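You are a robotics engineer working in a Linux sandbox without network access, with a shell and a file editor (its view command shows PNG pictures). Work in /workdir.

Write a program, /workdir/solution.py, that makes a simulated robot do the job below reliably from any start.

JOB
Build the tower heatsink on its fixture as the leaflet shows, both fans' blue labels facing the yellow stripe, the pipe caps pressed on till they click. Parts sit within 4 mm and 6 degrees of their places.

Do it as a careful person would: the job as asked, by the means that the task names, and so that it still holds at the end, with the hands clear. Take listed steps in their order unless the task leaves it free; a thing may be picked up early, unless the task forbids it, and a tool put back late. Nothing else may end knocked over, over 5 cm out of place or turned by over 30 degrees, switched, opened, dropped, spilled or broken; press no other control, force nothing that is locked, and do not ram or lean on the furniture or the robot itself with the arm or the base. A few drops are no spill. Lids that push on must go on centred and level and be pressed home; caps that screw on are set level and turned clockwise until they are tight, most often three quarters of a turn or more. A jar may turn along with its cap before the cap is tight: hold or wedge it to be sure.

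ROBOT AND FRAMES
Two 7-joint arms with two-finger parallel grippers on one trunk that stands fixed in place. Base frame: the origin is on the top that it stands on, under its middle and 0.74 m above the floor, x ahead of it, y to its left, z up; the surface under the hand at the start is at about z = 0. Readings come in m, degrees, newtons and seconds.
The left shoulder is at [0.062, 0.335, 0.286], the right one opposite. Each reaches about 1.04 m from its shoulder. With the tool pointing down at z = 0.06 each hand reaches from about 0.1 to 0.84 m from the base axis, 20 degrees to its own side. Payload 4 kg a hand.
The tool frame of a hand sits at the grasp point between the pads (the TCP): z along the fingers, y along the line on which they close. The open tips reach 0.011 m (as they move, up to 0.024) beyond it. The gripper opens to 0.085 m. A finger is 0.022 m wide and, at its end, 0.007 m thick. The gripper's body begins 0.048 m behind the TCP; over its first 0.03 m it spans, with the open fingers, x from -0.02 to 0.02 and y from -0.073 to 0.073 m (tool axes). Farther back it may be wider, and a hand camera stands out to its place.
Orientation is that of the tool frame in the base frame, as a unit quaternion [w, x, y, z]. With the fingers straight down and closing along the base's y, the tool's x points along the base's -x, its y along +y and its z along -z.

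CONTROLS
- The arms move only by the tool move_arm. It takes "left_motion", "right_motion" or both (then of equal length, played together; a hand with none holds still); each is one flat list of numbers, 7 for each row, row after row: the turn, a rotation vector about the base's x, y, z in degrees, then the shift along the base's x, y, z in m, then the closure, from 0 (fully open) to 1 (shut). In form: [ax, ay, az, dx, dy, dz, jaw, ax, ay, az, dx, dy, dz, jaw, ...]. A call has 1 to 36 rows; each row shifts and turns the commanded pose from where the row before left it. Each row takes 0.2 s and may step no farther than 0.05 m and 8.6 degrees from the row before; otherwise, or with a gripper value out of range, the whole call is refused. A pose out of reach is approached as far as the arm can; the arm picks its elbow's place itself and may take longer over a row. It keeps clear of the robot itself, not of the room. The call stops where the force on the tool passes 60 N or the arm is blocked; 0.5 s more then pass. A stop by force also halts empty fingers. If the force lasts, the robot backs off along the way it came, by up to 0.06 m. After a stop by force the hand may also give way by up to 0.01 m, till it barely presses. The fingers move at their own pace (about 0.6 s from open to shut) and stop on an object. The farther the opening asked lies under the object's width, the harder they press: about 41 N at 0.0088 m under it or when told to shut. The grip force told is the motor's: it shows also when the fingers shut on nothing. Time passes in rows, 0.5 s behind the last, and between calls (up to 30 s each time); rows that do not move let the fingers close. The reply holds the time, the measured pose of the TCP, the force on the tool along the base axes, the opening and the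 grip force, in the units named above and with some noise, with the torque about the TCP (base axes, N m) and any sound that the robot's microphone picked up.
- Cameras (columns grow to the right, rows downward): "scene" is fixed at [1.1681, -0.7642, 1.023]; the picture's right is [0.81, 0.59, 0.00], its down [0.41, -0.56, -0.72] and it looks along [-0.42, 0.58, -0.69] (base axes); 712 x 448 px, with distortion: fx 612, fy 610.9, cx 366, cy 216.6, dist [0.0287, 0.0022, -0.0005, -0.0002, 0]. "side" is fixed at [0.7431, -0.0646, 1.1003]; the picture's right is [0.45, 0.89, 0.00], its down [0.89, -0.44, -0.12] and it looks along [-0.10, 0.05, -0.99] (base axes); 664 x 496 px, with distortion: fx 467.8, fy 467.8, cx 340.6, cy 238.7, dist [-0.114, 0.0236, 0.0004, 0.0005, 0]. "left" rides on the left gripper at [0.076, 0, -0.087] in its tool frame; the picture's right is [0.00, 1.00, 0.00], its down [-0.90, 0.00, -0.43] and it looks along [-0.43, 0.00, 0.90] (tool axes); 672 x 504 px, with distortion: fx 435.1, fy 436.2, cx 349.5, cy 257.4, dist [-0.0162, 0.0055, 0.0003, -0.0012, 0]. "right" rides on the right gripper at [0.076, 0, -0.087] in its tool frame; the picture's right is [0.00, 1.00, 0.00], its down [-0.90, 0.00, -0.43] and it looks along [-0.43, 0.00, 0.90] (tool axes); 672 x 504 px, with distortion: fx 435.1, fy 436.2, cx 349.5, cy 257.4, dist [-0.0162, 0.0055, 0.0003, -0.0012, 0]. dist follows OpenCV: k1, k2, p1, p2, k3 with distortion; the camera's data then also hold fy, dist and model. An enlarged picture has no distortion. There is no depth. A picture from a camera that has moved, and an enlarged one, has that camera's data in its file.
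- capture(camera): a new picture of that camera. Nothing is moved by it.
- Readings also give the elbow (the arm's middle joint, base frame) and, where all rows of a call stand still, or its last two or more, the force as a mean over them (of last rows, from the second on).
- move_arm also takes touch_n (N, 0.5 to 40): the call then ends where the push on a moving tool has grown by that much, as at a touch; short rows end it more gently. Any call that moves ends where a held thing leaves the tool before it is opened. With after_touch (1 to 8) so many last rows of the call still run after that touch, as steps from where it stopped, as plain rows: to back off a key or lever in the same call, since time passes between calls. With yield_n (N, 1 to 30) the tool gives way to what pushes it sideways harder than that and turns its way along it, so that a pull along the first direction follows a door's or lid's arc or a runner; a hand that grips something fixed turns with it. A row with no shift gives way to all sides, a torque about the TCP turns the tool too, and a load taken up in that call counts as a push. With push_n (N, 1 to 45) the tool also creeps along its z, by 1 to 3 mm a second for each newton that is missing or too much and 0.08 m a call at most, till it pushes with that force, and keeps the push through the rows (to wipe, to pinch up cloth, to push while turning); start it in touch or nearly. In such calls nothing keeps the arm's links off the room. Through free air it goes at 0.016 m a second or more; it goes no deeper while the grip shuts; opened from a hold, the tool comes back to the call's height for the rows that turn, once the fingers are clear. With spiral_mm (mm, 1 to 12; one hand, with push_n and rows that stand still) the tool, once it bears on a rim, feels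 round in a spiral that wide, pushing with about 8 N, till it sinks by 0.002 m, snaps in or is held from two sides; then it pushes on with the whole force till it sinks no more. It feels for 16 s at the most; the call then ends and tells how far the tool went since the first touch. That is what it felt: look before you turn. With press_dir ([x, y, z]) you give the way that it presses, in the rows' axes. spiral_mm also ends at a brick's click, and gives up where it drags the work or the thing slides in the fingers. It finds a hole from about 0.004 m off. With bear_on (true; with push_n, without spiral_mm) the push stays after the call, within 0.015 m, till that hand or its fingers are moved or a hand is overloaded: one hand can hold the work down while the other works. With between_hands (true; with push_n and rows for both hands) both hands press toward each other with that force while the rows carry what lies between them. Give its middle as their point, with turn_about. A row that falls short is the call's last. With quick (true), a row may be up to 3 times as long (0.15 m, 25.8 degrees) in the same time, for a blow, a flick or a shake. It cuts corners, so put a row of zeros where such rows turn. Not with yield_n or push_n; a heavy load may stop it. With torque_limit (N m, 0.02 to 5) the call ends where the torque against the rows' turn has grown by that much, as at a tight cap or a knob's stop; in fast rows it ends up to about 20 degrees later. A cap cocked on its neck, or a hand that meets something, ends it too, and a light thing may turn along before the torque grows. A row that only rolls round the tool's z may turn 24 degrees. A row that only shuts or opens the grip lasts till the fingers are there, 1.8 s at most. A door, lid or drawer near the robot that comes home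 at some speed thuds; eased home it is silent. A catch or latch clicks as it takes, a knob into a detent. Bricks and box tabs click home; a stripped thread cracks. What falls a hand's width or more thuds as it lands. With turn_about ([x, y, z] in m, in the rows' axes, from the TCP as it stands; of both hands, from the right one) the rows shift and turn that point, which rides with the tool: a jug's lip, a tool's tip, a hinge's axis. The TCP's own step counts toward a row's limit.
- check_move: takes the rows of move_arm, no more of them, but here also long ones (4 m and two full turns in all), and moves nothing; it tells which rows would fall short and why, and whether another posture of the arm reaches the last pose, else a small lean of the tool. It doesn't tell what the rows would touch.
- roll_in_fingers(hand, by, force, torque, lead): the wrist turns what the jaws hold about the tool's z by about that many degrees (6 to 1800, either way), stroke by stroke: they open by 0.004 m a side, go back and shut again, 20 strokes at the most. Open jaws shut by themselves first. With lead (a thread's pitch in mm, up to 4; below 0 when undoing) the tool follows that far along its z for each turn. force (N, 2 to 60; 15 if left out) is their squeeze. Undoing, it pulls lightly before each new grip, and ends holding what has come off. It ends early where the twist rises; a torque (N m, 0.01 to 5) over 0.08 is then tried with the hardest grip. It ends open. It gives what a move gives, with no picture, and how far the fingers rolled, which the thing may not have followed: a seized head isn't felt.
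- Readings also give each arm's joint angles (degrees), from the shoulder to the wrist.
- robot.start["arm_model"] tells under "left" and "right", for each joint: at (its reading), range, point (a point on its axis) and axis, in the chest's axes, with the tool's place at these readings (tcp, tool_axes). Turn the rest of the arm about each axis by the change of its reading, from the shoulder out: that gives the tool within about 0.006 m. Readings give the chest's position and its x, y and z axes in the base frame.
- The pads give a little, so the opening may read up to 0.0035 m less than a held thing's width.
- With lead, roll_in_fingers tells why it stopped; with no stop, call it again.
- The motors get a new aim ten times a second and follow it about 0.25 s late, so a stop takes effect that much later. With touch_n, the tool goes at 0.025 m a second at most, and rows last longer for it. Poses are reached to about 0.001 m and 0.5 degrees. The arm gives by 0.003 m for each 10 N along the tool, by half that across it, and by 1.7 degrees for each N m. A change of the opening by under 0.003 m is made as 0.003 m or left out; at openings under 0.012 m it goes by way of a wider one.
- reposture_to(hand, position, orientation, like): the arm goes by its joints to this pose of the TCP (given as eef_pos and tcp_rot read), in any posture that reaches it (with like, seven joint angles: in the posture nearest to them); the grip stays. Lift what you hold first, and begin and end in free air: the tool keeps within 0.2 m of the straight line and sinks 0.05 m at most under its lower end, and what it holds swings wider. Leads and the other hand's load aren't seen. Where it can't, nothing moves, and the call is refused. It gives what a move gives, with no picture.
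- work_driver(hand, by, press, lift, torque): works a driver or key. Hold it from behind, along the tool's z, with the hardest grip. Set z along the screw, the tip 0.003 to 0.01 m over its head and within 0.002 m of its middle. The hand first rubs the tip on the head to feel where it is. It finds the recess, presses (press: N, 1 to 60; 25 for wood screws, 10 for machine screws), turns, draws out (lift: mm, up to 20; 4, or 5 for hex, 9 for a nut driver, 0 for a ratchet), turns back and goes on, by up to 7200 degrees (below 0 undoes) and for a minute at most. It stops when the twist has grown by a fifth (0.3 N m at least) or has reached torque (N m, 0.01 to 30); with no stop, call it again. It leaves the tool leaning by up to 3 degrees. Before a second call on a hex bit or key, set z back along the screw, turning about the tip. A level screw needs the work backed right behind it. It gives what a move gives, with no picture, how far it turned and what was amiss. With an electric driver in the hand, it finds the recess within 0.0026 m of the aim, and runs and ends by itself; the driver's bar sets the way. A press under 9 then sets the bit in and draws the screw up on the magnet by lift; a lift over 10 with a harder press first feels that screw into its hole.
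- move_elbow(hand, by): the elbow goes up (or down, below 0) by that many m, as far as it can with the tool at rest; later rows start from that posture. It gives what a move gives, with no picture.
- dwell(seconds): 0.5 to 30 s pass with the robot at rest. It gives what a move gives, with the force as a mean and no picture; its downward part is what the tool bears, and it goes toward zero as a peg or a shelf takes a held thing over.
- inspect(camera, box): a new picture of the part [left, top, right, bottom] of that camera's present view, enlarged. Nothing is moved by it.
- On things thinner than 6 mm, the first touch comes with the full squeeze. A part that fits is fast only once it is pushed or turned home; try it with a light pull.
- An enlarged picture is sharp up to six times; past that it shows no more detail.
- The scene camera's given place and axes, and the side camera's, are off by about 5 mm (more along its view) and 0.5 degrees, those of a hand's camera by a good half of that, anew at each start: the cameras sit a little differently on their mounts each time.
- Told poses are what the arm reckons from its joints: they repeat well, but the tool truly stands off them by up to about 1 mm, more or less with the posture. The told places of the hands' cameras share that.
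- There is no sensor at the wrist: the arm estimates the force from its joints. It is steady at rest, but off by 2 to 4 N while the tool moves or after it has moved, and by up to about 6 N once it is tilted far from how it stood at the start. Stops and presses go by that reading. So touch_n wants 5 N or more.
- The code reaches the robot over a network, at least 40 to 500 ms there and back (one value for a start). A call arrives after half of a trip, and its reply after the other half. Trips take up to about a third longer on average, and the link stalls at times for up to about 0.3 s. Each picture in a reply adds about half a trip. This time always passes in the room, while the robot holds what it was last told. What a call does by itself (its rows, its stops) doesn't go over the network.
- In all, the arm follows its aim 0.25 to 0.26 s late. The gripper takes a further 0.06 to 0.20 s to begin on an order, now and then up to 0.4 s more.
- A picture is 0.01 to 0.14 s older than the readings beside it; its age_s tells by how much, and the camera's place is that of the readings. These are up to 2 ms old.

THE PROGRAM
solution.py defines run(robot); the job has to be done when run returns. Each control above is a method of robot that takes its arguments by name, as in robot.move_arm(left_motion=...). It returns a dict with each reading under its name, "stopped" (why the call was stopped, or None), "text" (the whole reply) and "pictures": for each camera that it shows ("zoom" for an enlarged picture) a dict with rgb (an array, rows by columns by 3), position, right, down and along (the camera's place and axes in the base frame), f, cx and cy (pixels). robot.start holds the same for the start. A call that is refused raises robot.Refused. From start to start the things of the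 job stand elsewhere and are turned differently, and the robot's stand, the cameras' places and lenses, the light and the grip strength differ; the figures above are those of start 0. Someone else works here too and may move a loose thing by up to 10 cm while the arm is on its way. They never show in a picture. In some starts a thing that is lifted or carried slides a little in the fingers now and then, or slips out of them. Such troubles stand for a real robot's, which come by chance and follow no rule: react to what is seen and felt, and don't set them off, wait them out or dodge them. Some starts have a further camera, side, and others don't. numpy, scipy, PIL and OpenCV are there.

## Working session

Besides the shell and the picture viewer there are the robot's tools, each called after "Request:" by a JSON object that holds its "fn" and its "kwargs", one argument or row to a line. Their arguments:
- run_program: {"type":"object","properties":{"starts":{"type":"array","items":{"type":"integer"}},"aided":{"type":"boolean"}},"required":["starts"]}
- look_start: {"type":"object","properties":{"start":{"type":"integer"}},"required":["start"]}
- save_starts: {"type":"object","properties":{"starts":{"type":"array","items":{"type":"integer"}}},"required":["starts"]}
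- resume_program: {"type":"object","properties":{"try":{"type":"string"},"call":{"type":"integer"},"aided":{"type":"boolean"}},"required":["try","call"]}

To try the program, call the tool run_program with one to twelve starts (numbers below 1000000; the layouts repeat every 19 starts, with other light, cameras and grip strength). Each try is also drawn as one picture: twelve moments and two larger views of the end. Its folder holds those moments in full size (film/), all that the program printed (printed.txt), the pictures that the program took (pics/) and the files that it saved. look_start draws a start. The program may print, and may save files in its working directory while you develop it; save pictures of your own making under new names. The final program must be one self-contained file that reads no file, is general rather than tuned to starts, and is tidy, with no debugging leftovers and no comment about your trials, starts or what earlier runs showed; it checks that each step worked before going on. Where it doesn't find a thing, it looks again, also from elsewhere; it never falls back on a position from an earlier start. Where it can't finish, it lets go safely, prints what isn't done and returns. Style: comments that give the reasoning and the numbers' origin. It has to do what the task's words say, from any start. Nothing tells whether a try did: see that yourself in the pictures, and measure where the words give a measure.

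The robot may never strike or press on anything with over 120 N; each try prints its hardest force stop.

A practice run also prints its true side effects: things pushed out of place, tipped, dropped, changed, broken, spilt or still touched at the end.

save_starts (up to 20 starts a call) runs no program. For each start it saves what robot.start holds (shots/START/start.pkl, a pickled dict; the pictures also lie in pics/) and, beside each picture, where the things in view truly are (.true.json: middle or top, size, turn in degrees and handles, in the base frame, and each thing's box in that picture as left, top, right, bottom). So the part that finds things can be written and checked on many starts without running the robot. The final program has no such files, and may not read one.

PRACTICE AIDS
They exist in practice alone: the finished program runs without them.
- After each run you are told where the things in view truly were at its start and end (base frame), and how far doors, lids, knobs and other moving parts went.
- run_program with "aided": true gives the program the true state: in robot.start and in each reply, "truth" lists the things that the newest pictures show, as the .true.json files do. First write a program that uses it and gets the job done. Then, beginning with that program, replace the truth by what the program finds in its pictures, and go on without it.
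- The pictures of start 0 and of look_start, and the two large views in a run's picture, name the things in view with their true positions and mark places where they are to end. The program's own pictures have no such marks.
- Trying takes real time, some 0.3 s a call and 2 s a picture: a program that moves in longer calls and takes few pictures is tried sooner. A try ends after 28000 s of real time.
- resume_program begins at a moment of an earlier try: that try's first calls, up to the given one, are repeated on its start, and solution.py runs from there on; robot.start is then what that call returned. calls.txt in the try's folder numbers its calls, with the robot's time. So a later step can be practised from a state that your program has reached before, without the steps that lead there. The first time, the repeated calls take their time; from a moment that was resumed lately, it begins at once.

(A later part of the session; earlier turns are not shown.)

Request:
{"fn": "run_program", "kwargs": {
  "starts": [5,14,1],
  "aided": true
}}

```text
start 5: the program ran to its end; ended at 3662 s after 1266 calls; force stops 0; side effects: tw fan1 on the floor; picture: runs/026_start5/film.png
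truly, at the start (base frame, m): base block middle [0.585, -0.245, 0.018], turned 90.0 degrees; spring bracket middle [0.51, -0.245, 0.021], turned 90.0 degrees; fan cradle middle [0.395, -0.24, 0.021], turned 90.0 degrees; tower fan middle [0.571, 0.314, 0.046], turned 90.0 degrees; tower fan middle [0.486, 0.314, 0.046], turned 90.0 degrees; fin pack middle [0.583, 0.154, 0.013], turned 90.0 degrees; fin pack middle [0.509, 0.154, 0.013], turned 90.0 degrees; fin pack middle [0.435, 0.154, 0.013], turned 90.0 degrees; fin pack middle [0.361, 0.154, 0.013], turned 90.0 degrees; fin pack middle [0.386, 0.314, 0.013], turned 90.0 degrees; top cover middle [0.41, -0.4, 0.015], turned 90.0 degrees; short heat pipe middle [0.52, -0.46, 0.082], turned 90.0 degrees; short heat pipe middle [0.52, -0.42, 0.082], turned 90.0 degrees; short heat pipe middle [0.52, -0.38, 0.082], turned 90.0 degrees; short heat pipe middle [0.52, -0.34, 0.082], turned 90.0 degrees; pipe cap middle [0.585, -0.46, 0.017], turned 90.0 degrees
truly, at the end (base frame, m): base block middle [0.5, -0.05, 0.03], turned 90.0 degrees; spring bracket middle [0.5, -0.051, 0.049], turned 90.0 degrees; fan cradle middle [0.5, -0.05, 0.06], turned 90.0 degrees; tower fan middle [0.818, -0.308, -0.727], turned -110.0 degrees; tower fan middle [0.464, -0.05, 0.102], turned 90.0 degrees; fin pack middle [0.5, -0.051, 0.135], turned 90.0 degrees; fin pack middle [0.5, -0.05, 0.093], turned 90.0 degrees; fin pack middle [0.5, -0.05, 0.121], turned 90.0 degrees; fin pack middle [0.5, -0.05, 0.079], turned 90.0 degrees; fin pack middle [0.5, -0.05, 0.107], turned 90.0 degrees; top cover middle [0.5, -0.051, 0.145], turned 90.0 degrees; short heat pipe middle [0.5, -0.061, 0.098], turned 89.0 degrees; short heat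 pipe middle [0.5, -0.083, 0.098], turned 56.0 degrees; short heat pipe middle [0.5, -0.017, 0.098], turned 100.0 degrees; short heat pipe middle [0.5, -0.039, 0.098], turned 90.0 degrees; pipe cap middle [0.5, -0.083, 0.166], turned 90.0 degrees
Setback: dropped on purpose
Setback: the heat pipe slipped out of the fingers
Setback: the heat pipe had to be set down for a better grip
Setback: the heat pipe could not be made out in the fingers
Setback: the heat pipe had to be set down for a better grip
Setback: the heat pipe had to be set down for a better grip
Setback: the heat pipe had to be set down for a better grip
Setback: dropped on purpose
Setback: the fin pack slipped out of the fingers
Setback: dropped on purpose
Setback: the fin pack slipped out of the fingers
Setback: the fin pack slipped out of the fingers
Setback: dropped on purpose
Setback: the left arm was held up (out of reach)
Setback: the left arm was held up (out of reach)
Setback: the left arm was held up (out of reach)
Setback: the left arm was held up (out of reach)
Setback: the left arm was held up (out of reach)
Setback: the left arm was held up (out of reach)
Setback: the left arm was held up (out of reach)
FAILED 13 the left arm was held up (out of reach)
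Setback: dropped on purpose

start 14: the program ran to its end; ended at 2265 s after 865 calls; force stops 0; side effects: none; picture: runs/026_start14/film.png
truly, at the start (base frame, m): base block middle [0.585, -0.195, 0.018], turned 90.0 degrees; spring bracket middle [0.51, -0.195, 0.021], turned 90.0 degrees; fan cradle middle [0.395, -0.19, 0.021], turned 90.0 degrees; tower fan middle [0.57, 0.35, 0.046], turned 90.0 degrees; tower fan middle [0.485, 0.35, 0.046], turned 90.0 degrees; fin pack middle [0.581, 0.19, 0.013], turned 90.0 degrees; fin pack middle [0.507, 0.19, 0.013], turned 90.0 degrees; fin pack middle [0.433, 0.19, 0.013], turned 90.0 degrees; fin pack middle [0.359, 0.19, 0.013], turned 90.0 degrees; fin pack middle [0.385, 0.35, 0.013], turned 90.0 degrees; top cover middle [0.41, -0.35, 0.015], turned 90.0 degrees; short heat pipe middle [0.52, -0.41, 0.082], turned 90.0 degrees; short heat pipe middle [0.52, -0.37, 0.082], turned 90.0 degrees; short heat pipe middle [0.52, -0.33, 0.082], turned 90.0 degrees; short heat pipe middle [0.52, -0.29, 0.082], turned 90.0 degrees; pipe cap middle [0.585, -0.41, 0.017], turned 90.0 degrees
truly, at the end (base frame, m): base block middle [0.5, 0.0, 0.03], turned 90.0 degrees; spring bracket middle [0.501, 0.001, 0.049], turned 90.0 degrees; fan cradle middle [0.501, 0.001, 0.06], turned 90.0 degrees; tower fan middle [0.536, 0.0, 0.102], turned 175.0 degrees; tower fan middle [0.466, 0.0, 0.102], turned 90.0 degrees; fin pack middle [0.501, 0.0, 0.121], turned 90.0 degrees; fin pack middle [0.501, 0.0, 0.079], turned 90.0 degrees; fin pack middle [0.501, 0.0, 0.135], turned 90.0 degrees; fin pack middle [0.501, 0.0, 0.093], turned 90.0 degrees; fin pack middle [0.501, 0.0, 0.107],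 turned 90.0 degrees; top cover middle [0.501, 0.0, 0.145], turned 90.0 degrees; short heat pipe middle [0.501, -0.01, 0.098], turned 79.0 degrees; short heat pipe middle [0.501, -0.033, 0.098], turned 88.0 degrees; short heat pipe middle [0.501, 0.034, 0.098], turned 79.0 degrees; short heat pipe middle [0.501, 0.011, 0.098], turned 89.0 degrees; pipe cap middle [0.501, -0.033, 0.166], turned -112.0 degrees
Setback: dropped on purpose
Setback: the heat pipe slipped out of the fingers
Setback: dropped on purpose
Setback: dropped on purpose
Setback: dropped on purpose
Setback: the fan had to be set down for a better grip
Setback: dropped on purpose

start 1: the program ran to its end; ended at 3435 s after 1237 calls; force stops 0; side effects: none; picture: runs/026_start1/film.png
truly, at the start (base frame, m): base block middle [0.585, -0.245, 0.018], turned 90.0 degrees; spring bracket middle [0.51, -0.245, 0.021], turned 90.0 degrees; fan cradle middle [0.395, -0.24, 0.021], turned 90.0 degrees; tower fan middle [0.585, 0.333, 0.046], turned 92.0 degrees; tower fan middle [0.501, 0.329, 0.046], turned 92.0 degrees; fin pack middle [0.603, 0.173, 0.013], turned 92.0 degrees; fin pack middle [0.529, 0.17, 0.013], turned 92.0 degrees; fin pack middle [0.455, 0.167, 0.013], turned 92.0 degrees; fin pack middle [0.381, 0.164, 0.013], turned 92.0 degrees; fin pack middle [0.401, 0.325, 0.013], turned 92.0 degrees; top cover middle [0.41, -0.4, 0.015], turned 90.0 degrees; short heat pipe middle [0.52, -0.46, 0.082], turned 90.0 degrees; short heat pipe middle [0.52, -0.42, 0.082], turned 90.0 degrees; short heat pipe middle [0.52, -0.38, 0.082], turned 90.0 degrees; short heat pipe middle [0.52, -0.34, 0.082], turned 90.0 degrees; pipe cap middle [0.585, -0.46, 0.017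], turned 90.0 degrees
truly, at the end (base frame, m): base block middle [0.501, -0.05, 0.03], turned 90.0 degrees; spring bracket middle [0.501, -0.049, 0.049], turned 90.0 degrees; fan cradle middle [0.501, -0.05, 0.06], turned 90.0 degrees; tower fan middle [0.618, 0.015, 0.013], turned -166.0 degrees; tower fan middle [0.466, -0.05, 0.102], turned 90.0 degrees; fin pack middle [0.501, -0.05, 0.093], turned 90.0 degrees; fin pack middle [0.501, -0.05, 0.121], turned 90.0 degrees; fin pack middle [0.501, -0.05, 0.135], turned 90.0 degrees; fin pack middle [0.501, -0.05, 0.079], turned 90.0 degrees; fin pack middle [0.501, -0.05, 0.107], turned 90.0 degrees; top cover middle [0.501, -0.05, 0.145], turned 90.0 degrees; short heat pipe middle [0.501, -0.083, 0.098], turned 90.0 degrees; short heat pipe middle [0.5, -0.061, 0.098], turned 88.0 degrees; short heat pipe middle [0.501, -0.017, 0.098], turned 90.0 degrees; short heat pipe middle [0.501, -0.039, 0.098], turned 90.0 degrees; pipe cap middle [0.501, -0.083, 0.166], turned 90.0 degrees
Setback: dropped on purpose
Setback: dropped on purpose
Setback: dropped on purpose
Setback: dropped on purpose
Setback: the left arm was held up (out of reach)
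Setback: the left arm was held up (out of reach)
Setback: the left arm was held up (out of reach)
Setback: the left arm was held up (out of reach)
Setback: the left arm was held up (out of reach)
Setback: the left arm was held up (out of reach)
Setback: the left arm was held up (out of reach)
Setback: the left arm was held up (out of reach)
Setback: the left arm was held up (out of reach)
Setback: the left arm was held up (out of reach)
Setback: the left arm was held up (out of reach)
Setback: the left arm was held up (out of reach)
Setback: the left arm was held up (out of reach)
Setback: the left arm was held up (out of reach)
Setback: the left arm was held up (out of reach)
Setback: the left arm was held up (out of reach)
Setback: the left arm was held up (out of reach)
FAILED 13 no loose fan was found that could be taken
Setback: the right arm was held up (out of reach)
Setback: dropped on purpose
```

```bash
cd /workdir && wc -l dev/p*.py && cat build.py && cat /tmp/show.sh && cat dev/p5_hand.py
```

```text
  111 dev/p1_geometry.py
  332 dev/p2_vision.py
   62 dev/p3_fixture.py
  266 dev/p4_parts.py
  191 dev/p5_hand.py
  445 dev/p6_job.py
 1407 total
import glob,sys,re
src=''.join(open(f).read() for f in sorted(glob.glob('/workdir/dev/p[0-9]_*.py')))
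if 'final' in sys.argv: src=''.join(l for l in src.splitlines(True) if not l.rstrip().endswith('# dev'))
else: src+=open('/workdir/dev/debug.py').read()+''.join(open(f).read() for f in sys.argv[1:])
compile(src,'solution.py','exec'); open('/workdir/solution.py','w').write(src); print(len(src.splitlines()),'lines')
#!/bin/bash
# show.sh run [pattern-from]
awk "/${2:-DROP}/{p=1} p" /workdir/runs/$1/log.txt | grep -v "^      mv\|^survey\|^ends\|^press" | sed 's/  */ /g; s/\[ /[/g' | cut -c1-170


# ------------------------------------------------------------------ moving a hand

CROSSING = 0.195        # the tallest things, the tower's pipes, end at 0.174 m; all crosses above this


class Trouble(Exception):
    """Something did not work; the text tells what."""


class Setback(Trouble):
    """A trouble after which the step can be begun again."""


class Load:
    """A part in the fingers.  held: its pose in the tool's frame; origin: where it was taken from;
    hang: how far it can reach below the TCP."""

    def __init__(self, kind, grip, held, origin):
        self.kind, self.grip, self.held, self.origin = kind, grip, held, origin
        self.hang = max(np.linalg.norm(apply(held, [0, 0, -kind.height])), 0.03)


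class Hand:
    def __init__(self, robot, name):
        self.robot, self.name = robot, name
        self.side = 1 if name == "left" else -1
        self.inward = 180 - 90 * self.side          # the yaw with the camera toward the bench's middle
        self.middle = 180 - 25 * self.side          # the wrist's mid-range when reaching to the fixture
        self.mount = np.eye(4)
        self.opening = OPEN
        self.load = None
        self.clicks = 0
        self.reply = robot.start
        self.aim = self.pose                        # where the rows sent so far should have put the tool

    def reading(self, name):
        return np.array(self.reply[f"{self.name}_{name}"], float)

    @property
    def pose(self):
        return pose(self.reading("eef_pos"), Rotation.from_quat(np.roll(self.reading("tcp_rot"), -1)).as_matrix())

    @property
    def width(self):
        return float(self.reading("gripper_width"))

    def offset(self, target):
        """Distance (m) and angle (degrees) from the measured pose to a target."""
        gap = inverse(self.pose) @ target
        return np.linalg.norm(gap[:3, 3]), np.linalg.norm(turn_vector(gap[:3, :3]))

    def _rows(self, start, end, step):
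        first, last = to_angles(start[:3, :3], self.middle), to_angles(end[:3, :3], self.middle)
        shift, swing = end[:3, 3] - start[:3, 3], last - first
        count = max(np.linalg.norm(shift) / (step or 0.028), (np.linalg.norm(swing[:2]) + abs(swing[2])) / 5)
        shares = np.linspace(0, 1, max(1, int(np.ceil(count))) + 1)
        if step is None:        # eased at both ends; the fastest row is 1.5 times the mean one
            shares = shares ** 2 * (3 - 2 * shares)
        turns = [from_angles(first + swing * share) for share in shares]
        return [[*turn_vector(turns[k + 1] @ turns[k].T), *shift * (shares[k + 1] - shares[k])]
                for k in range(len(shares) - 1)]

    def move(self, *targets, opening=None, step=None, rest=1, **options):
        """Goes straight through the targets, in even rows of `step` if that is given.
        Tells whether it got through without a stop."""
        if opening is not None:
            self.opening = min(opening, OPEN)
        distance, angle = self.offset(self.aim)
        if distance > 2 * MM or angle > 1:
            self.aim = self.pose
        rows = []
        for target in targets:
            rows += self._rows(self.aim, target, step)
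            self.aim = target
        rows += [[0] * 6] * rest
        for first in range(0, len(rows), 36):
            motion = [float(v) for row in rows[first:first + 36] for v in (*row, 1 - self.opening / OPEN)]
            self.reply = self.robot.move_arm(**{f"{self.name}_motion": motion}, **options)
            log_move(self, options)  # dev
            sounds = self.reply["text"].partition("heard:")[2].partition("\n")[0]
            self.clicks += "snap" in sounds or "click" in sounds
            if self.reply["stopped"]:
                self.aim = self.pose
                break
        if self.load and (self.width < self.load.grip.width - 4 * MM or "left the tool" in str(self.reply["stopped"])):
            name, self.load = self.load.kind.name, None
            raise Setback(f"the {name} slipped out of the fingers")
        return not self.reply["stopped"]

    def go(self, *targets, **options):
        """A move through free air, which has to arrive."""
        through = self.move(*targets, **options)
        if through and self.offset(targets[-1])[0] > 0.005:       # as after a press, which leaves the aim too low
            through = self.move(targets[-1], rest=3)
        distance, angle = self.offset(targets[-1])
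        if not through or distance > 0.01 or angle > 5:
            raise Setback(f"the {self.name} arm was held up ({self.reply['stopped'] or 'out of reach'})")

    def nudge(self, shift, **options):
        """Adds a shift to whatever was asked last, also under load."""
        self.aim = self.pose
        return self.move(shifted(self.aim, shift), **options)

    def settle(self, target):
        """Goes to the target and makes up what a long move has left over.  The joints stick and slip
        by about 0.6 mm, so nothing finer is asked for, and only part of the gap is sent at a time."""
        self.go(target, rest=2)
        for _ in range(3):
            gap = target[:3, 3] - self.pose[:3, 3]
            if np.abs(gap[:2]).max() < 0.7 * MM and abs(gap[2]) < 1.2 * MM:
                break
            self.aim = shifted(target, -0.6 * gap)
            self.go(target)

    def travel(self, target, wary=False, **options):
        """Up, across above everything, and down to the target; if wary, feeling its way down."""
        shoulder = self.reading("joint angles")[:3]
        if not self.load and (abs(shoulder[0]) > 90 or shoulder[1] < -15 or abs(shoulder[2]) > 100):
            self.park()         # passing close to the shoulder has wound the arm up toward its stops
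        level = CROSSING + (self.load.hang if self.load else 0.03)
        wary = wary and target[2, 3] < level
        here, over = self.pose, shifted(target, Z * max(0, level - target[2, 3]))
        way = [shifted(here, Z * max(0, level - here[2, 3])), over]
        self.go(*way, *[target] * (not wary), rest=2, **options)
        if wary and self.feel(target, 5 * MM, 10, rest=2):
            raise Setback(f"the {self.name} hand met something on its way down")

    def reach(self, target, opening=OPEN):
        """Takes the empty hand to a pose, feeling its way once it is low; tells whether it got there."""
        try:
            distance, angle = self.offset(target)
            if distance > 0.11 or angle > 20 or target[2, 3] > CROSSING:
                self.travel(target, wary=True, opening=opening)
            else:
                self.feel(target, 5 * MM, 10, rest=2, opening=opening)
            distance, angle = self.offset(target)
            if distance < 0.01 and angle < 5 and not self.reply["stopped"]:
                return True
        except Setback as setback:
            print("Setback:", setback)
        self.move(shifted(self.pose, Z * 0.04), step=0.01, rest=3)
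        return False

    def feel(self, target, step, force=7, rest=0, **options):
        """Goes to the target in rows of `step` until it feels a touch; tells whether it felt one."""
        return not self.move(target, step=step, rest=rest, touch_n=force, **options)

    def lower(self, depth, step, force=7):
        return self.feel(shifted(self.aim, -Z * depth), step, force)

    def rise(self, height, **options):
        self.go(shifted(self.pose, Z * height), **options)

    def set_opening(self, opening):
        self.move(opening=opening, rest=4)

    def let_go(self):
        opening, self.load = self.load.grip.opening, None
        self.set_opening(opening)

    def park(self):
        """Aside and out of the other arm's way, elbow up and wrist in the middle of its range."""
        self.rise(max(0.0, 0.35 - self.pose[2, 3]))
        self.reply = self.robot.reposture_to(
            hand=self.name, position=[0.45, 0.34 * self.side, 0.35], like=[0, 20, 0, 95, 0, 65, 0],
            orientation=[float(v) for v in np.roll(Rotation.from_matrix(attitude(180)).as_quat(), 1)])
        self.aim = self.pose

    def look(self, point=None, radius=0.0):
        """A picture of this hand's camera; with a point, enlarged to `radius` round it."""
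        picture = None
        if point is not None:
            lens = self.robot.start["pictures"][self.name]
            local = apply(inverse(self.pose @ CAMERA @ self.mount), point)
            size = np.array(lens["rgb"].shape[1::-1])
            half = size / size[1] * radius * lens["f"] / local[2]
            if np.all(2 * half < size):
                centre = np.clip(local[:2] / local[2] * lens["f"] + [lens["cx"], lens["cy"]], half, size - half)
                box = [int(v) for v in (*(centre - half), *(centre + half))]
                picture = self.robot.inspect(camera=self.name, box=box)["pictures"]["zoom"]
        if picture is None:
            picture = self.robot.capture(camera=self.name)["pictures"][self.name]
        log_picture(self, picture)  # dev
        return View(picture, self.pose[:3, 3], self.mount, self.width)

    def look_from(self, point, rotation, distance, radius=1.0, aside=0.0):
        """A picture from that far in that attitude, or from as near to there as the hand gets."""
        self.reach(facing(point + aside, rotation, distance))
        return self.look(point, radius)
```

```bash
cd /workdir && cat dev/p6_job.py
```

```text
# ------------------------------------------------------------------ the job

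# The leaflet's order, with each part's place (mm) beside and above the seat of its sort.  Pipes and
# caps go in from the far end, so that the right hand always has room on its own side.
STEPS = ([(BASE, 0, 0, 0)] + [(PIPE, 0, y, 0) for y in HOLES] + [(BRACKET, 0, 0, 0), (CRADLE, 0, 0, 0)]
         + [(FIN, 0, 0, 14 * n) for n in range(5)] + [(FAN, -35, 0, 0), (FAN, 35, 0, 0), (COVER, 0, 0, 0)]
         + [(CAP, 0, y, 0) for y in HOLES])

FROM_ABOVE = attitude(180, 25)      # the camera looks straight down

# Boxes (low corner, high corner; the tower's frame) that the hand has to keep out of.
BENCH = ([-1, -1, -1], [1, 1, 0])
LEAFLET = ([-1, -0.25, 0], [-0.26, 0.25, 0.235])


class Job:
    def __init__(self, robot):
        self.left, self.right = Hand(robot, "left"), Hand(robot, "right")
        self.active = None
        self.tower = {}                         # the tower's foot on the fixture, as each arm reckons it
        self.known = defaultdict(list)          # for each kind, where loose ones were last seen
        self.done = 0                           # how many of the steps are built

    def use(self, hand):
        if self.active not in (None, hand):
            self.active.park()
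        self.active = hand

    # -------------------------------------------------------------- getting ready

    def prepare(self):
        for hand in (self.left, self.right):
            hand.set_opening(OPEN)
            hand.park()
        self.use(self.left)
        fixture = self.find_fixture(self.left)
        for hand in (self.left, self.right):
            self.use(hand)
            fixture = self.tower[hand] = self.calibrate(hand, fixture)

    def find_fixture(self, hand):
        for x, y in ((0.52, 0), (0.52, 0.2), (0.52, -0.15), (0.65, 0), (0.45, 0.08)):
            fixture = find_fixture(hand.look_from(np.array([x, y, 0]), FROM_ABOVE, 0.45))
            if fixture is not None:
                return fixture
        raise Trouble("the fixture was not found")

    def calibrate(self, hand, fixture):
        """The camera is up to 5 mm off its told place, more than any hole forgives.  Turning the
        hand over the fixture shows that error, and shifting it shows the camera's roll.
        Good pictures agree to about 0.1 mm; if they do not, all are taken again from a little aside."""
        results = []
        for aside in (0, 0.02, -0.02):
            sightings = []
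            for spin, lean, shift in ((180, 0, 0), (90, 0, 0), (0, 0, 0.06), (0, 0, -0.06), (0, 36, 0), (0, 0, 0)):
                rotation = attitude(hand.inward + spin * hand.side, lean)
                view = hand.look_from(fixture[:3, 3], rotation, 0.3, 0.055, X * (shift + aside))
                pixels = find_sockets(view, fixture)
                if pixels is not None:
                    sightings.append((view, pixels))
            if len(sightings) >= 5:
                results.append(calibrate(sightings, fixture))
                log("cal", hand.name, len(sightings), six(results[-1][0]), six(results[-1][1]), round(results[-1][2], 3))  # dev
                if results[-1][2] < 0.3:
                    break
        if results:
            hand.mount, fixture, misfit = min(results, key=lambda result: result[2])
            if misfit < 1:
                return fixture
        raise Trouble(f"the {hand.name} camera could not be calibrated on the fixture")

    # -------------------------------------------------------------- keeping clear

    def room(self, points, *more):
        """How far each point is from what has been built, and from further boxes."""
        boxes = [([0, 0, -1], [0, 0, -1]), *more]
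        for kind, *place in STEPS[:self.done]:
            top = np.array(place) * MM + Z * kind.seat
            boxes.append((top - [*kind.half, kind.height], top + [*kind.half, 0]))
        low, high = np.moveaxis(np.array(boxes), 1, 0)[:, :, None]
        points = apply(inverse(self.tower[self.active]), points)
        return np.linalg.norm(points - np.clip(points, low, high), axis=-1).min(0)

    def in_sight(self, eye, part):
        """Whether the line of sight to a part passes the tower, whose own parts are not to be taken."""
        return self.room(np.linspace(part[:3, 3], eye, 100)).min() > 0.006

    def hand_fits(self, tool, opening):
        balls = hand_balls(opening)
        return np.all(self.room(apply(tool, balls[:, :3]), BENCH, LEAFLET) > balls[:, 3])

    # -------------------------------------------------------------- finding

    def candidates(self, kind, home, other):
        """Places to try: those seen before, then what searches from ever other places turn up.
        Gives the kind (standing or lying), the pose, and whether it was seen clearly."""
        searches = [(home, 0, 0.29), (home, 0.06, 0.14), (home, 0, 0), (home, -0.12, 0.18), (home, -0.04, 0.42),
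                    (other, 0.06, 0.2), (other, -0.08, 0.3)]
        while self.known[kind]:
            yield kind, self.known[kind].pop(0), True
        tried = defaultdict(list)
        for hand, ahead, aside in searches:
            self.use(hand)
            point = self.tower[hand][:3, 3] * [1, 1, 0] + [ahead, aside * hand.side, 0]
            view = hand.look_from(point, FROM_ABOVE, 0.45)
            good, doubtful = find_standing(kind, view)
            self.known[kind] = [T for T in good if self.in_sight(view.eye, T)]
            while self.known[kind]:
                yield kind, self.known[kind].pop(0), True
            for state, poses, most in ((kind.lying, kind.lying and find_lying(kind.lying, view), 4), (kind, doubtful, 2)):
                for T in [T for T in (poses or [])[:most + 2] if self.in_sight(view.eye, T)][:most]:
                    if all(np.linalg.norm(T[:3, 3] - before[:3, 3]) > 0.005 for before in tried[state]):
                        tried[state].append(T)
                        yield state, T, False

    def spot(self, kind, hand, part):
        """Looks closely where a part is thought to be.  Gives its pose, or None if it is not
        there at that height, and the picture."""
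        view = hand.look(part[:3, 3] - Z * min(kind.height, 0.06) / 2, kind.half[1] + 0.028)
        fit = fit_near(kind, view, part, 8)
        log("close", kind.name, six(fit.pose), quality(fit), view, kind, fit)  # dev
        return fit.pose if kind.matches(fit) and kind.looks_right(view, fit.pose) else None, view

    def study(self, kind, hand, seen):
        """Measures a part from up to three sides, whatever its height and slant.  Gives its pose,
        or None if there is none, and the pictures."""
        views = []
        for spin in (0, 90, 180, 135, 45, -45):
            rotation = attitude(hand.inward + spin * hand.side, 3)
            tool = facing(seen[:3, 3], rotation, 0.32)
            if len(views) < 3 and self.in_sight((tool @ CAMERA)[:3, 3], seen) and self.hand_fits(tool, OPEN):
                views.append(hand.look_from(seen[:3, 3], rotation, 0.32, kind.half[1] + 0.035))
        if len(views) < 2:
            return None, views
        fit = fit_askew(kind, views, seen)
        log("askew", kind.name, kind is not kind.standing, six(seen), len(views), six(fit.pose), quality(fit), views[0], kind, fit)  # dev
        found = kind.matches(fit) and kind.looks_right(views[0], fit.pose)
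        return fit.pose if found and self.in_sight(views[0].eye, fit.pose) else None, views

    def label_side(self, hand, fan):
        """A fan's pose with x pointing out of its label; None if no label shows."""
        for named in sorted((fan, fan @ HALF_TURN), key=lambda T: abs(yaw_of(T))):
            middle = apply(named, [0.0125, 0, -0.04])
            if shows_label(hand.look_from(middle, named[:3, :3] @ attitude(180, -15), 0.28, 0.06), named):
                return named
        return None

    # -------------------------------------------------------------- taking

    def holds(self, kind, hand, part):
        """Ways to take a part for which there is room, best first: its pose (named as the way
        needs it), a grip, and the tool's pose in the part's frame."""
        def spun(*angles):
            return [part @ flat_pose([0, 0, 0], angle) for angle in angles]

        def twist(named, yaw):
            return abs(wrap(yaw_of(named) + yaw - hand.inward))

        ways = []
        for grip in kind.grips:
            if kind.round:
                pairs = [(flat_pose(part[:3, 3], spin * hand.side), hand.inward) for spin in (0, 90, 45, -45)]
            elif kind is FAN:           # its label fixes its name, but the camera may be on either side
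                pairs = [(part, yaw) for yaw in ((0, 180) if abs(wrap(yaw_of(part))) > 110 else (180, 0))]
            else:
                if kind is kind.standing:
                    pairs = [(named, hand.inward) for named in spun(0, 180)]
                elif kind is LYING_FAN:             # any of its four sides can become the top
                    pairs = [(named, 270) for named in spun(0, 90, 180, 270)]
                else:
                    pairs = [(part, 270), (part, 90)][:2 if grip.interim else hand is self.right]
                pairs = sorted(pairs, key=lambda pair: twist(*pair))[:None if grip.offset else 1]
            ways += [(named, grip, grip.tool(yaw)) for named, yaw in pairs]
        return [(named, grip, tool) for named, grip, tool in ways if self.hand_fits(named @ tool, grip.opening)]

    def take_as_seen(self, kind, hand, seen):
        """The short way, for a part that stands level on its mat; tells whether the hand now holds it."""
        ways = self.holds(kind, hand, seen)
        if not ways or np.linalg.norm(seen[:2, 3] - self.tower[hand][:2, 3]) < 0.15:
            return False
        part, grip, tool = ways[0]
        aside = X * 0.035 * kind.round      # else pipes hide each other, and a wrong height does not show
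        if not hand.reach(shifted(part @ tool, Z * (grip.depth + 0.09) + aside)):
            return False
        part, view = self.spot(kind, hand, part)
        if kind is FAN and part is not None and not (apply(inverse(part), view.eye)[0] > 0.03 and shows_label(view, part)):
            part = self.label_side(hand, part)
        return part is not None and self.grasp(kind, hand, part, 1.5 * MM)

    def take_after_study(self, kind, hand, seen):
        """The long way, for a part that has been dropped or moved."""
        hand.move(shifted(hand.pose, Z * max(0.0, 0.12 - hand.pose[2, 3])), rest=0)       # before the fingers open
        part, views = self.study(kind, hand, seen)
        if kind is FAN and part is not None:
            part = self.label_side(hand, part)
        if part is None or not self.grasp(kind, hand, part, 4 * MM):
            return False
        if kind is LYING_PIPE and way_out(views, part).any():
            log("way out", way_out(views, part) / MM)  # dev
            hand.feel(shifted(hand.aim, way_out(views, part) + Z * 0.002), 3 * MM, 9)
            hand.let_go()
            raise Setback("the heat pipe had to be drawn out from under another part")
        return True

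    def grasp(self, kind, hand, seen, agree):
        """Takes a part, unless a last look from just above finds it more than `agree` off or
        something is in the fingers' way at every grip."""
        for part, grip, tool in self.holds(kind, hand, seen):
            back = part[:3, 2] * (grip.depth + 0.015)
            if not hand.reach(shifted(part @ tool, back), grip.opening):
                log("not reached", six(hand.pose), six(part @ tool))  # dev
                continue
            again, _ = self.spot(kind, hand, part)
            if again is None or np.linalg.norm(again[:3, 3] - part[:3, 3]) > agree:
                return False
            hand.settle(shifted(again @ tool, back))
            if hand.feel(again @ tool, 3 * MM, 9) and hand.offset(again @ tool)[0] > grip.short:
                log("touched at pick", six(hand.pose), six(again @ tool))  # dev
                hand.go(shifted(hand.pose, back), step=5 * MM)
                continue
            self.close_on(kind, hand, grip, again)
            return True
        return False

    def close_on(self, kind, hand, grip, part):
        held = inverse(hand.pose) @ part
        held[1, 3] = 0              # the pads centre it
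        hand.set_opening(0)
        if abs(hand.width - grip.width) > 4 * MM:
            hand.set_opening(grip.opening)
            raise Setback(f"the fingers did not close on the {kind.name}")
        hand.load = Load(kind.standing, grip, held @ kind.upright, part @ kind.upright)

    def lay_ready(self, kind, hand):
        """Sets the held part down where there is room for its proper grip: on the bench between the
        fixture and the leaflet, a fan upright, and the thin bracket jutting out over the fixture's corner."""
        spot = [-0.055, 0.062 * hand.side, 0] if kind is BRACKET else [-0.142, 0, -FIXTURE_TOP]
        rest = pose(Z * FAN.height) if kind is LYING_FAN else pose(Z * kind.height) @ kind.upright
        yaw = to_angles((rest @ inverse(hand.load.held))[:3, :3], 0)[2]
        self.set_down(hand, self.tower[hand] @ flat_pose(spot, hand.inward - yaw) @ rest)

    def pick(self, kind):
        """Takes a loose part with the hand on whose side it is; gives that hand."""
        home, other = (self.left, self.right) if kind in (FIN, FAN) else (self.right, self.left)
        for state, seen, sure in self.candidates(kind, home, other):
            across = (seen[1, 3] - self.tower[home][1, 3]) * other.side
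            hand = other if across > 0.1 else home
            self.use(hand)
            if (sure and self.take_as_seen(state, hand, seen)) or self.take_after_study(state, hand, seen):
                hand.go(shifted(hand.aim, Z * 0.03), step=6 * MM, rest=0)       # out of the rack, clear of neighbours
                if hand.load.grip.interim:
                    self.lay_ready(state, hand)
                    raise Setback(f"the {kind.name} had to be set down for a better grip")
                return hand
        raise Trouble(f"no loose {kind.name} was found that could be taken")

    def measure_load(self, hand, felt=False):
        """Measures how the part, which is about upright, sits in the fingers; tells whether that worked.
        It can slide along the pads and turn between them.  With a round part one picture cannot tell a
        slide down from one sideways: it is taken to be down, unless its height has been `felt`."""
        load, kind = hand.load, hand.load.kind
        expected = hand.pose @ load.held
        view = hand.look(expected[:3, 3] - Z * min(kind.height, 0.04) / 2, 1 if kind is PIPE else kind.half[1] + 0.018)
        pads = pose(apply(view.tool, Z * 0.012), attitude(to_angles(view.tool[:3, :3], 0)[2]))
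        if kind.round:
            slack = [3, 1, 0, 0.7, 2, 0] if felt else [0.3, 1, 3, 0.7, 2, 0]
            spans = dict(ry=(6, 0.2) if kind is PIPE else (15, 3), **{"x" if felt else "z": (10, 0.4)})
            reaches, blur = (1.5, 0.8, 0.5), 0.4 * MM
        else:
            slack, spans = [2, 1, 2, 0.5, 2, 0.7], dict(x=(9, 1), z=(12, 1), ry=(12, 1))
            reaches, blur = (2.0, 1.0, 0.5), 0.7 * MM
        fit = Fit([view], kind.held_outline, view.tool @ load.held, slack, pads, reaches)
        if fit.support < 0.9 or fit.weakest < 0.7:
            guess = ranked([view], kind.held_outline, variations(fit.pose, pads, **spans), blur)[0]
            wide = Fit([view], kind.held_outline, guess, slack, pads, reaches[1:])
            fit = wide if wide.support > fit.support + 0.03 else fit
        log("held", kind.name, six(inverse(pads) @ fit.pose @ inverse(view.tool @ load.held) @ pads), quality(fit), view, kind, fit)  # dev
        if kind.matches(fit):
            load.held = inverse(view.tool) @ fit.pose
        return kind.matches(fit)

    # -------------------------------------------------------------- putting in

    def seat(self, kind, hand, place):
        return self.tower[hand] @ pose(place + Z * kind.seat)

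    def put(self, hand, place):
        """Lowers the held part to its seat by touch and lets go."""
        load, kind = hand.load, hand.load.kind
        seat, ahead = self.seat(kind, hand, place), self.tower[hand][:3, 0]
        # How high above its seat a part first meets something: the locators, the base's top, the
        # top of the fins, and for all else the pipes' tips.
        entry = {BASE: 0.008, PIPE: 0.020, FAN: 0.080}.get(kind, PIPE.seat - place[2] - kind.seat + kind.height)
        outward = ahead * np.sign(place[0]) * 2.5 * MM          # keeps a fan clear of the fins
        hover = shifted(seat, Z * (entry + 0.008) + outward)
        plain = ahead * -0.042 * (kind is PIPE)                 # a pipe's end shows badly over its bore
        tolerance = {PIPE: 0.007, CAP: 0.007}.get(kind, 0.0035)

        def above_seat():
            return (hand.pose @ load.held)[2, 3] - seat[2, 3]

        hand.travel(shifted(hover, plain) @ inverse(load.held))
        hand.clicks, felt = 0, False
        for _ in range(4):
            if not self.measure_load(hand, felt):
                hand.go(shifted(hand.aim, Z * 0.02 - ahead * 0.03), rest=2)       # before another background
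                if not self.measure_load(hand, felt):
                    raise Setback(f"the {kind.name} could not be made out in the fingers")
            hand.settle(hover @ inverse(load.held))
            if kind is FAN:
                touched = hand.lower(above_seat() - 0.016, 4 * MM)
                if not touched:
                    hand.settle(shifted(seat, Z * 0.016 + outward * 0.1) @ inverse(load.held))
                    touched = hand.lower(0.008, 1.2 * MM)
            else:
                touched = hand.lower(min(0.02, above_seat() - 0.002), 1.2 * MM)
            log("entry", touched, round(above_seat() / MM, 1), hand.reading("force"))  # dev
            if not touched and above_seat() > 0.005:
                touched = hand.lower(above_seat() - 0.003, 3 * MM)
            if not touched:
                touched = hand.lower(above_seat() + 0.006, 0.6 * MM, 6)
            log("seat", touched, round(above_seat() / MM, 1), hand.reading("force"), six(inverse(seat) @ hand.pose @ load.held))  # dev
            if kind is PIPE and abs(above_seat() - entry) < 0.012:      # it stands on the base's top
                load.held = load.held @ pose(Z * (entry - above_seat()))
                if felt:
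                    hand.move(push_n=8, spiral_mm=4, press_dir=[0, 0, -1], rest=3)
                    log("spiral", round(above_seat() / MM, 1))  # dev
                felt = True
            if above_seat() < tolerance:
                return hand.let_go()
            hand.rise(max(0.002, entry + 0.008 - above_seat()), step=4 * MM)
            hand.go(shifted(hand.aim, plain), rest=2)
        raise Setback(f"the {kind.name} would not go down to its seat")

    def press(self, hand, seat):
        """Presses a cap with the shut fingertips, harder step by step, until it clicks.  It takes up
        to 45 N, and the arm gives 0.3 mm for each newton."""
        above = pose(seat[:3, 3] + Z * (tip_reach(0) + 0.01), attitude(hand.inward))
        hand.rise(0.03)
        for _ in range(3):
            hand.go(shifted(above, Z * 0.015), opening=0, rest=4)
            hand.settle(above)
            hand.lower(0.016, 1 * MM)
            log("on cap", round((hand.pose[2, 3] - tip_reach(0) - seat[2, 3]) / MM, 1), hand.clicks)  # dev
            start, rest = hand.pose[:3, 3], hand.reading("force")
            for _ in range(12):
                push = hand.reading("force")[2] - rest[2]
                if push > (15 if hand.clicks else 50):
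                    break
                drift = (hand.pose[:3, 3] - start) * [1, 1, 0]
                hand.nudge(-Z * min(0.003, (54 - push) * 0.3 * MM) - drift, step=1.5 * MM, rest=2)
                log("press", round((hand.pose[2, 3] - tip_reach(0) - seat[2, 3]) / MM, 1), hand.reading("force"), drift / MM, hand.clicks)  # dev
            hand.nudge(Z * 0.025, step=3 * MM)
            if hand.clicks:
                return
        raise Trouble("a pipe cap did not click")

    def is_seated(self, kind, hand, place):
        """Looks whether a part sits in its place, from a second side if the first leaves doubt."""
        seat = self.seat(kind, hand, place)
        point, radius = seat[:3, 3], max(kind.half[1], 0.03) + 0.015
        hand.rise(max(0.245 - hand.pose[2, 3], 0.05))
        hand.go(shifted(hand.aim, X * 0.03 * (kind in (PIPE, BRACKET))), opening=OPEN, rest=3)
        for side in (None, 180, hand.inward):
            view = hand.look(point, radius) if side is None else hand.look_from(point, attitude(side, 10), 0.28, radius)
            if kind.round:
                fit = fit_near(kind, view, seat, 4, kind.rim_outline)
            else:
                guess = ranked([view], kind.rim_outline, variations(seat, seat, x=(3, 0.75), y=(3, 0.75)))[0]
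                fit = Fit([view], kind.rim_outline, guess, [2, 2, 1.5, 1, 1, 2])
            off = inverse(seat) @ fit.pose
            log("seated", kind.name, six(off), quality(fit), view, kind, fit)  # dev
            if (fit.support > (0.68 if kind.round else 0.55) and np.linalg.norm(off[:3, 3]) < 0.004
                    and np.linalg.norm(turn_vector(off[:3, :3])) < 6 and kind.looks_right(view, fit.pose)):
                if kind is BASE:        # its locators leave it some play, and all else goes by the base
                    shift = inverse(seat) @ Fit([view], kind.outline, seat, [2, 2, 0, 0, 0, 2]).pose
                    self.tower = {h: T @ shift for h, T in self.tower.items()}
                return True
        return False

    # -------------------------------------------------------------- letting go and going on

    def set_down(self, hand, place):
        """Stands the held part on the bench, by touch."""
        hand.travel(shifted(place, Z * 0.035) @ inverse(hand.load.held), wary=True)
        hand.lower(0.05, 2 * MM, 6)
        hand.let_go()

    def clear_away(self, hand):
        """After a trouble: a held part goes back where it came from, and the empty hand goes up."""
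        if hand.load:
            try:
                hand.rise(max(0.0, CROSSING + hand.load.hang - hand.pose[2, 3]), step=8 * MM)
                self.set_down(hand, hand.load.origin)
            except Setback as setback:
                print("While putting a part back,", setback)
                if hand.load:
                    hand.lower(0.3, 4 * MM)
                    hand.let_go()
        hand.move(shifted(hand.pose, Z * max(0.02, 0.25 - hand.pose[2, 3])), step=0.015)
        hand.set_opening(OPEN)

    def build(self, kind, place):
        """One step of the leaflet, begun again after a setback."""
        for _ in range(8):
            try:
                hand = self.pick(kind)
                self.put(hand, place)
            except Setback as setback:
                print("Setback:", setback)
                log("TROUBLE", setback, six(self.active.pose))  # dev
                hand = self.active
                over_tower = np.linalg.norm(hand.pose[:2, 3] - self.tower[hand][:2, 3]) < 0.12 and not hand.load
                self.clear_away(hand)
                self.known[kind] = []
                if not (over_tower and self.is_seated(kind, hand, place)):      # it may have slid home
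                    continue
            if kind is CAP:
                self.press(hand, self.seat(kind, hand, place))
            if not self.is_seated(kind, hand, place):
                raise Trouble(f"the {kind.name} is not seen in its place")
            return
        raise Trouble(f"the {kind.name} could not be put in")


def run(robot):
    job = Job(robot)
    try:
        job.prepare()
        for kind, *place in STEPS:
            log("----", kind.name, place, job.active.reply["time"], job)  # dev
            job.build(kind, np.array(place) * MM)
            job.done += 1
        print("The heatsink is built.")
    except (Trouble, robot.Refused) as trouble:
        log("FAILED", trouble)  # dev
        print(f"Not finished: {trouble}.  Not built in:", ", ".join(step[0].name for step in STEPS[job.done:]))
    if job.active:
        try:
            job.clear_away(job.active)
            job.active.park()
        except (Trouble, robot.Refused) as trouble:
            print("The hand could not be parked:", trouble)
```

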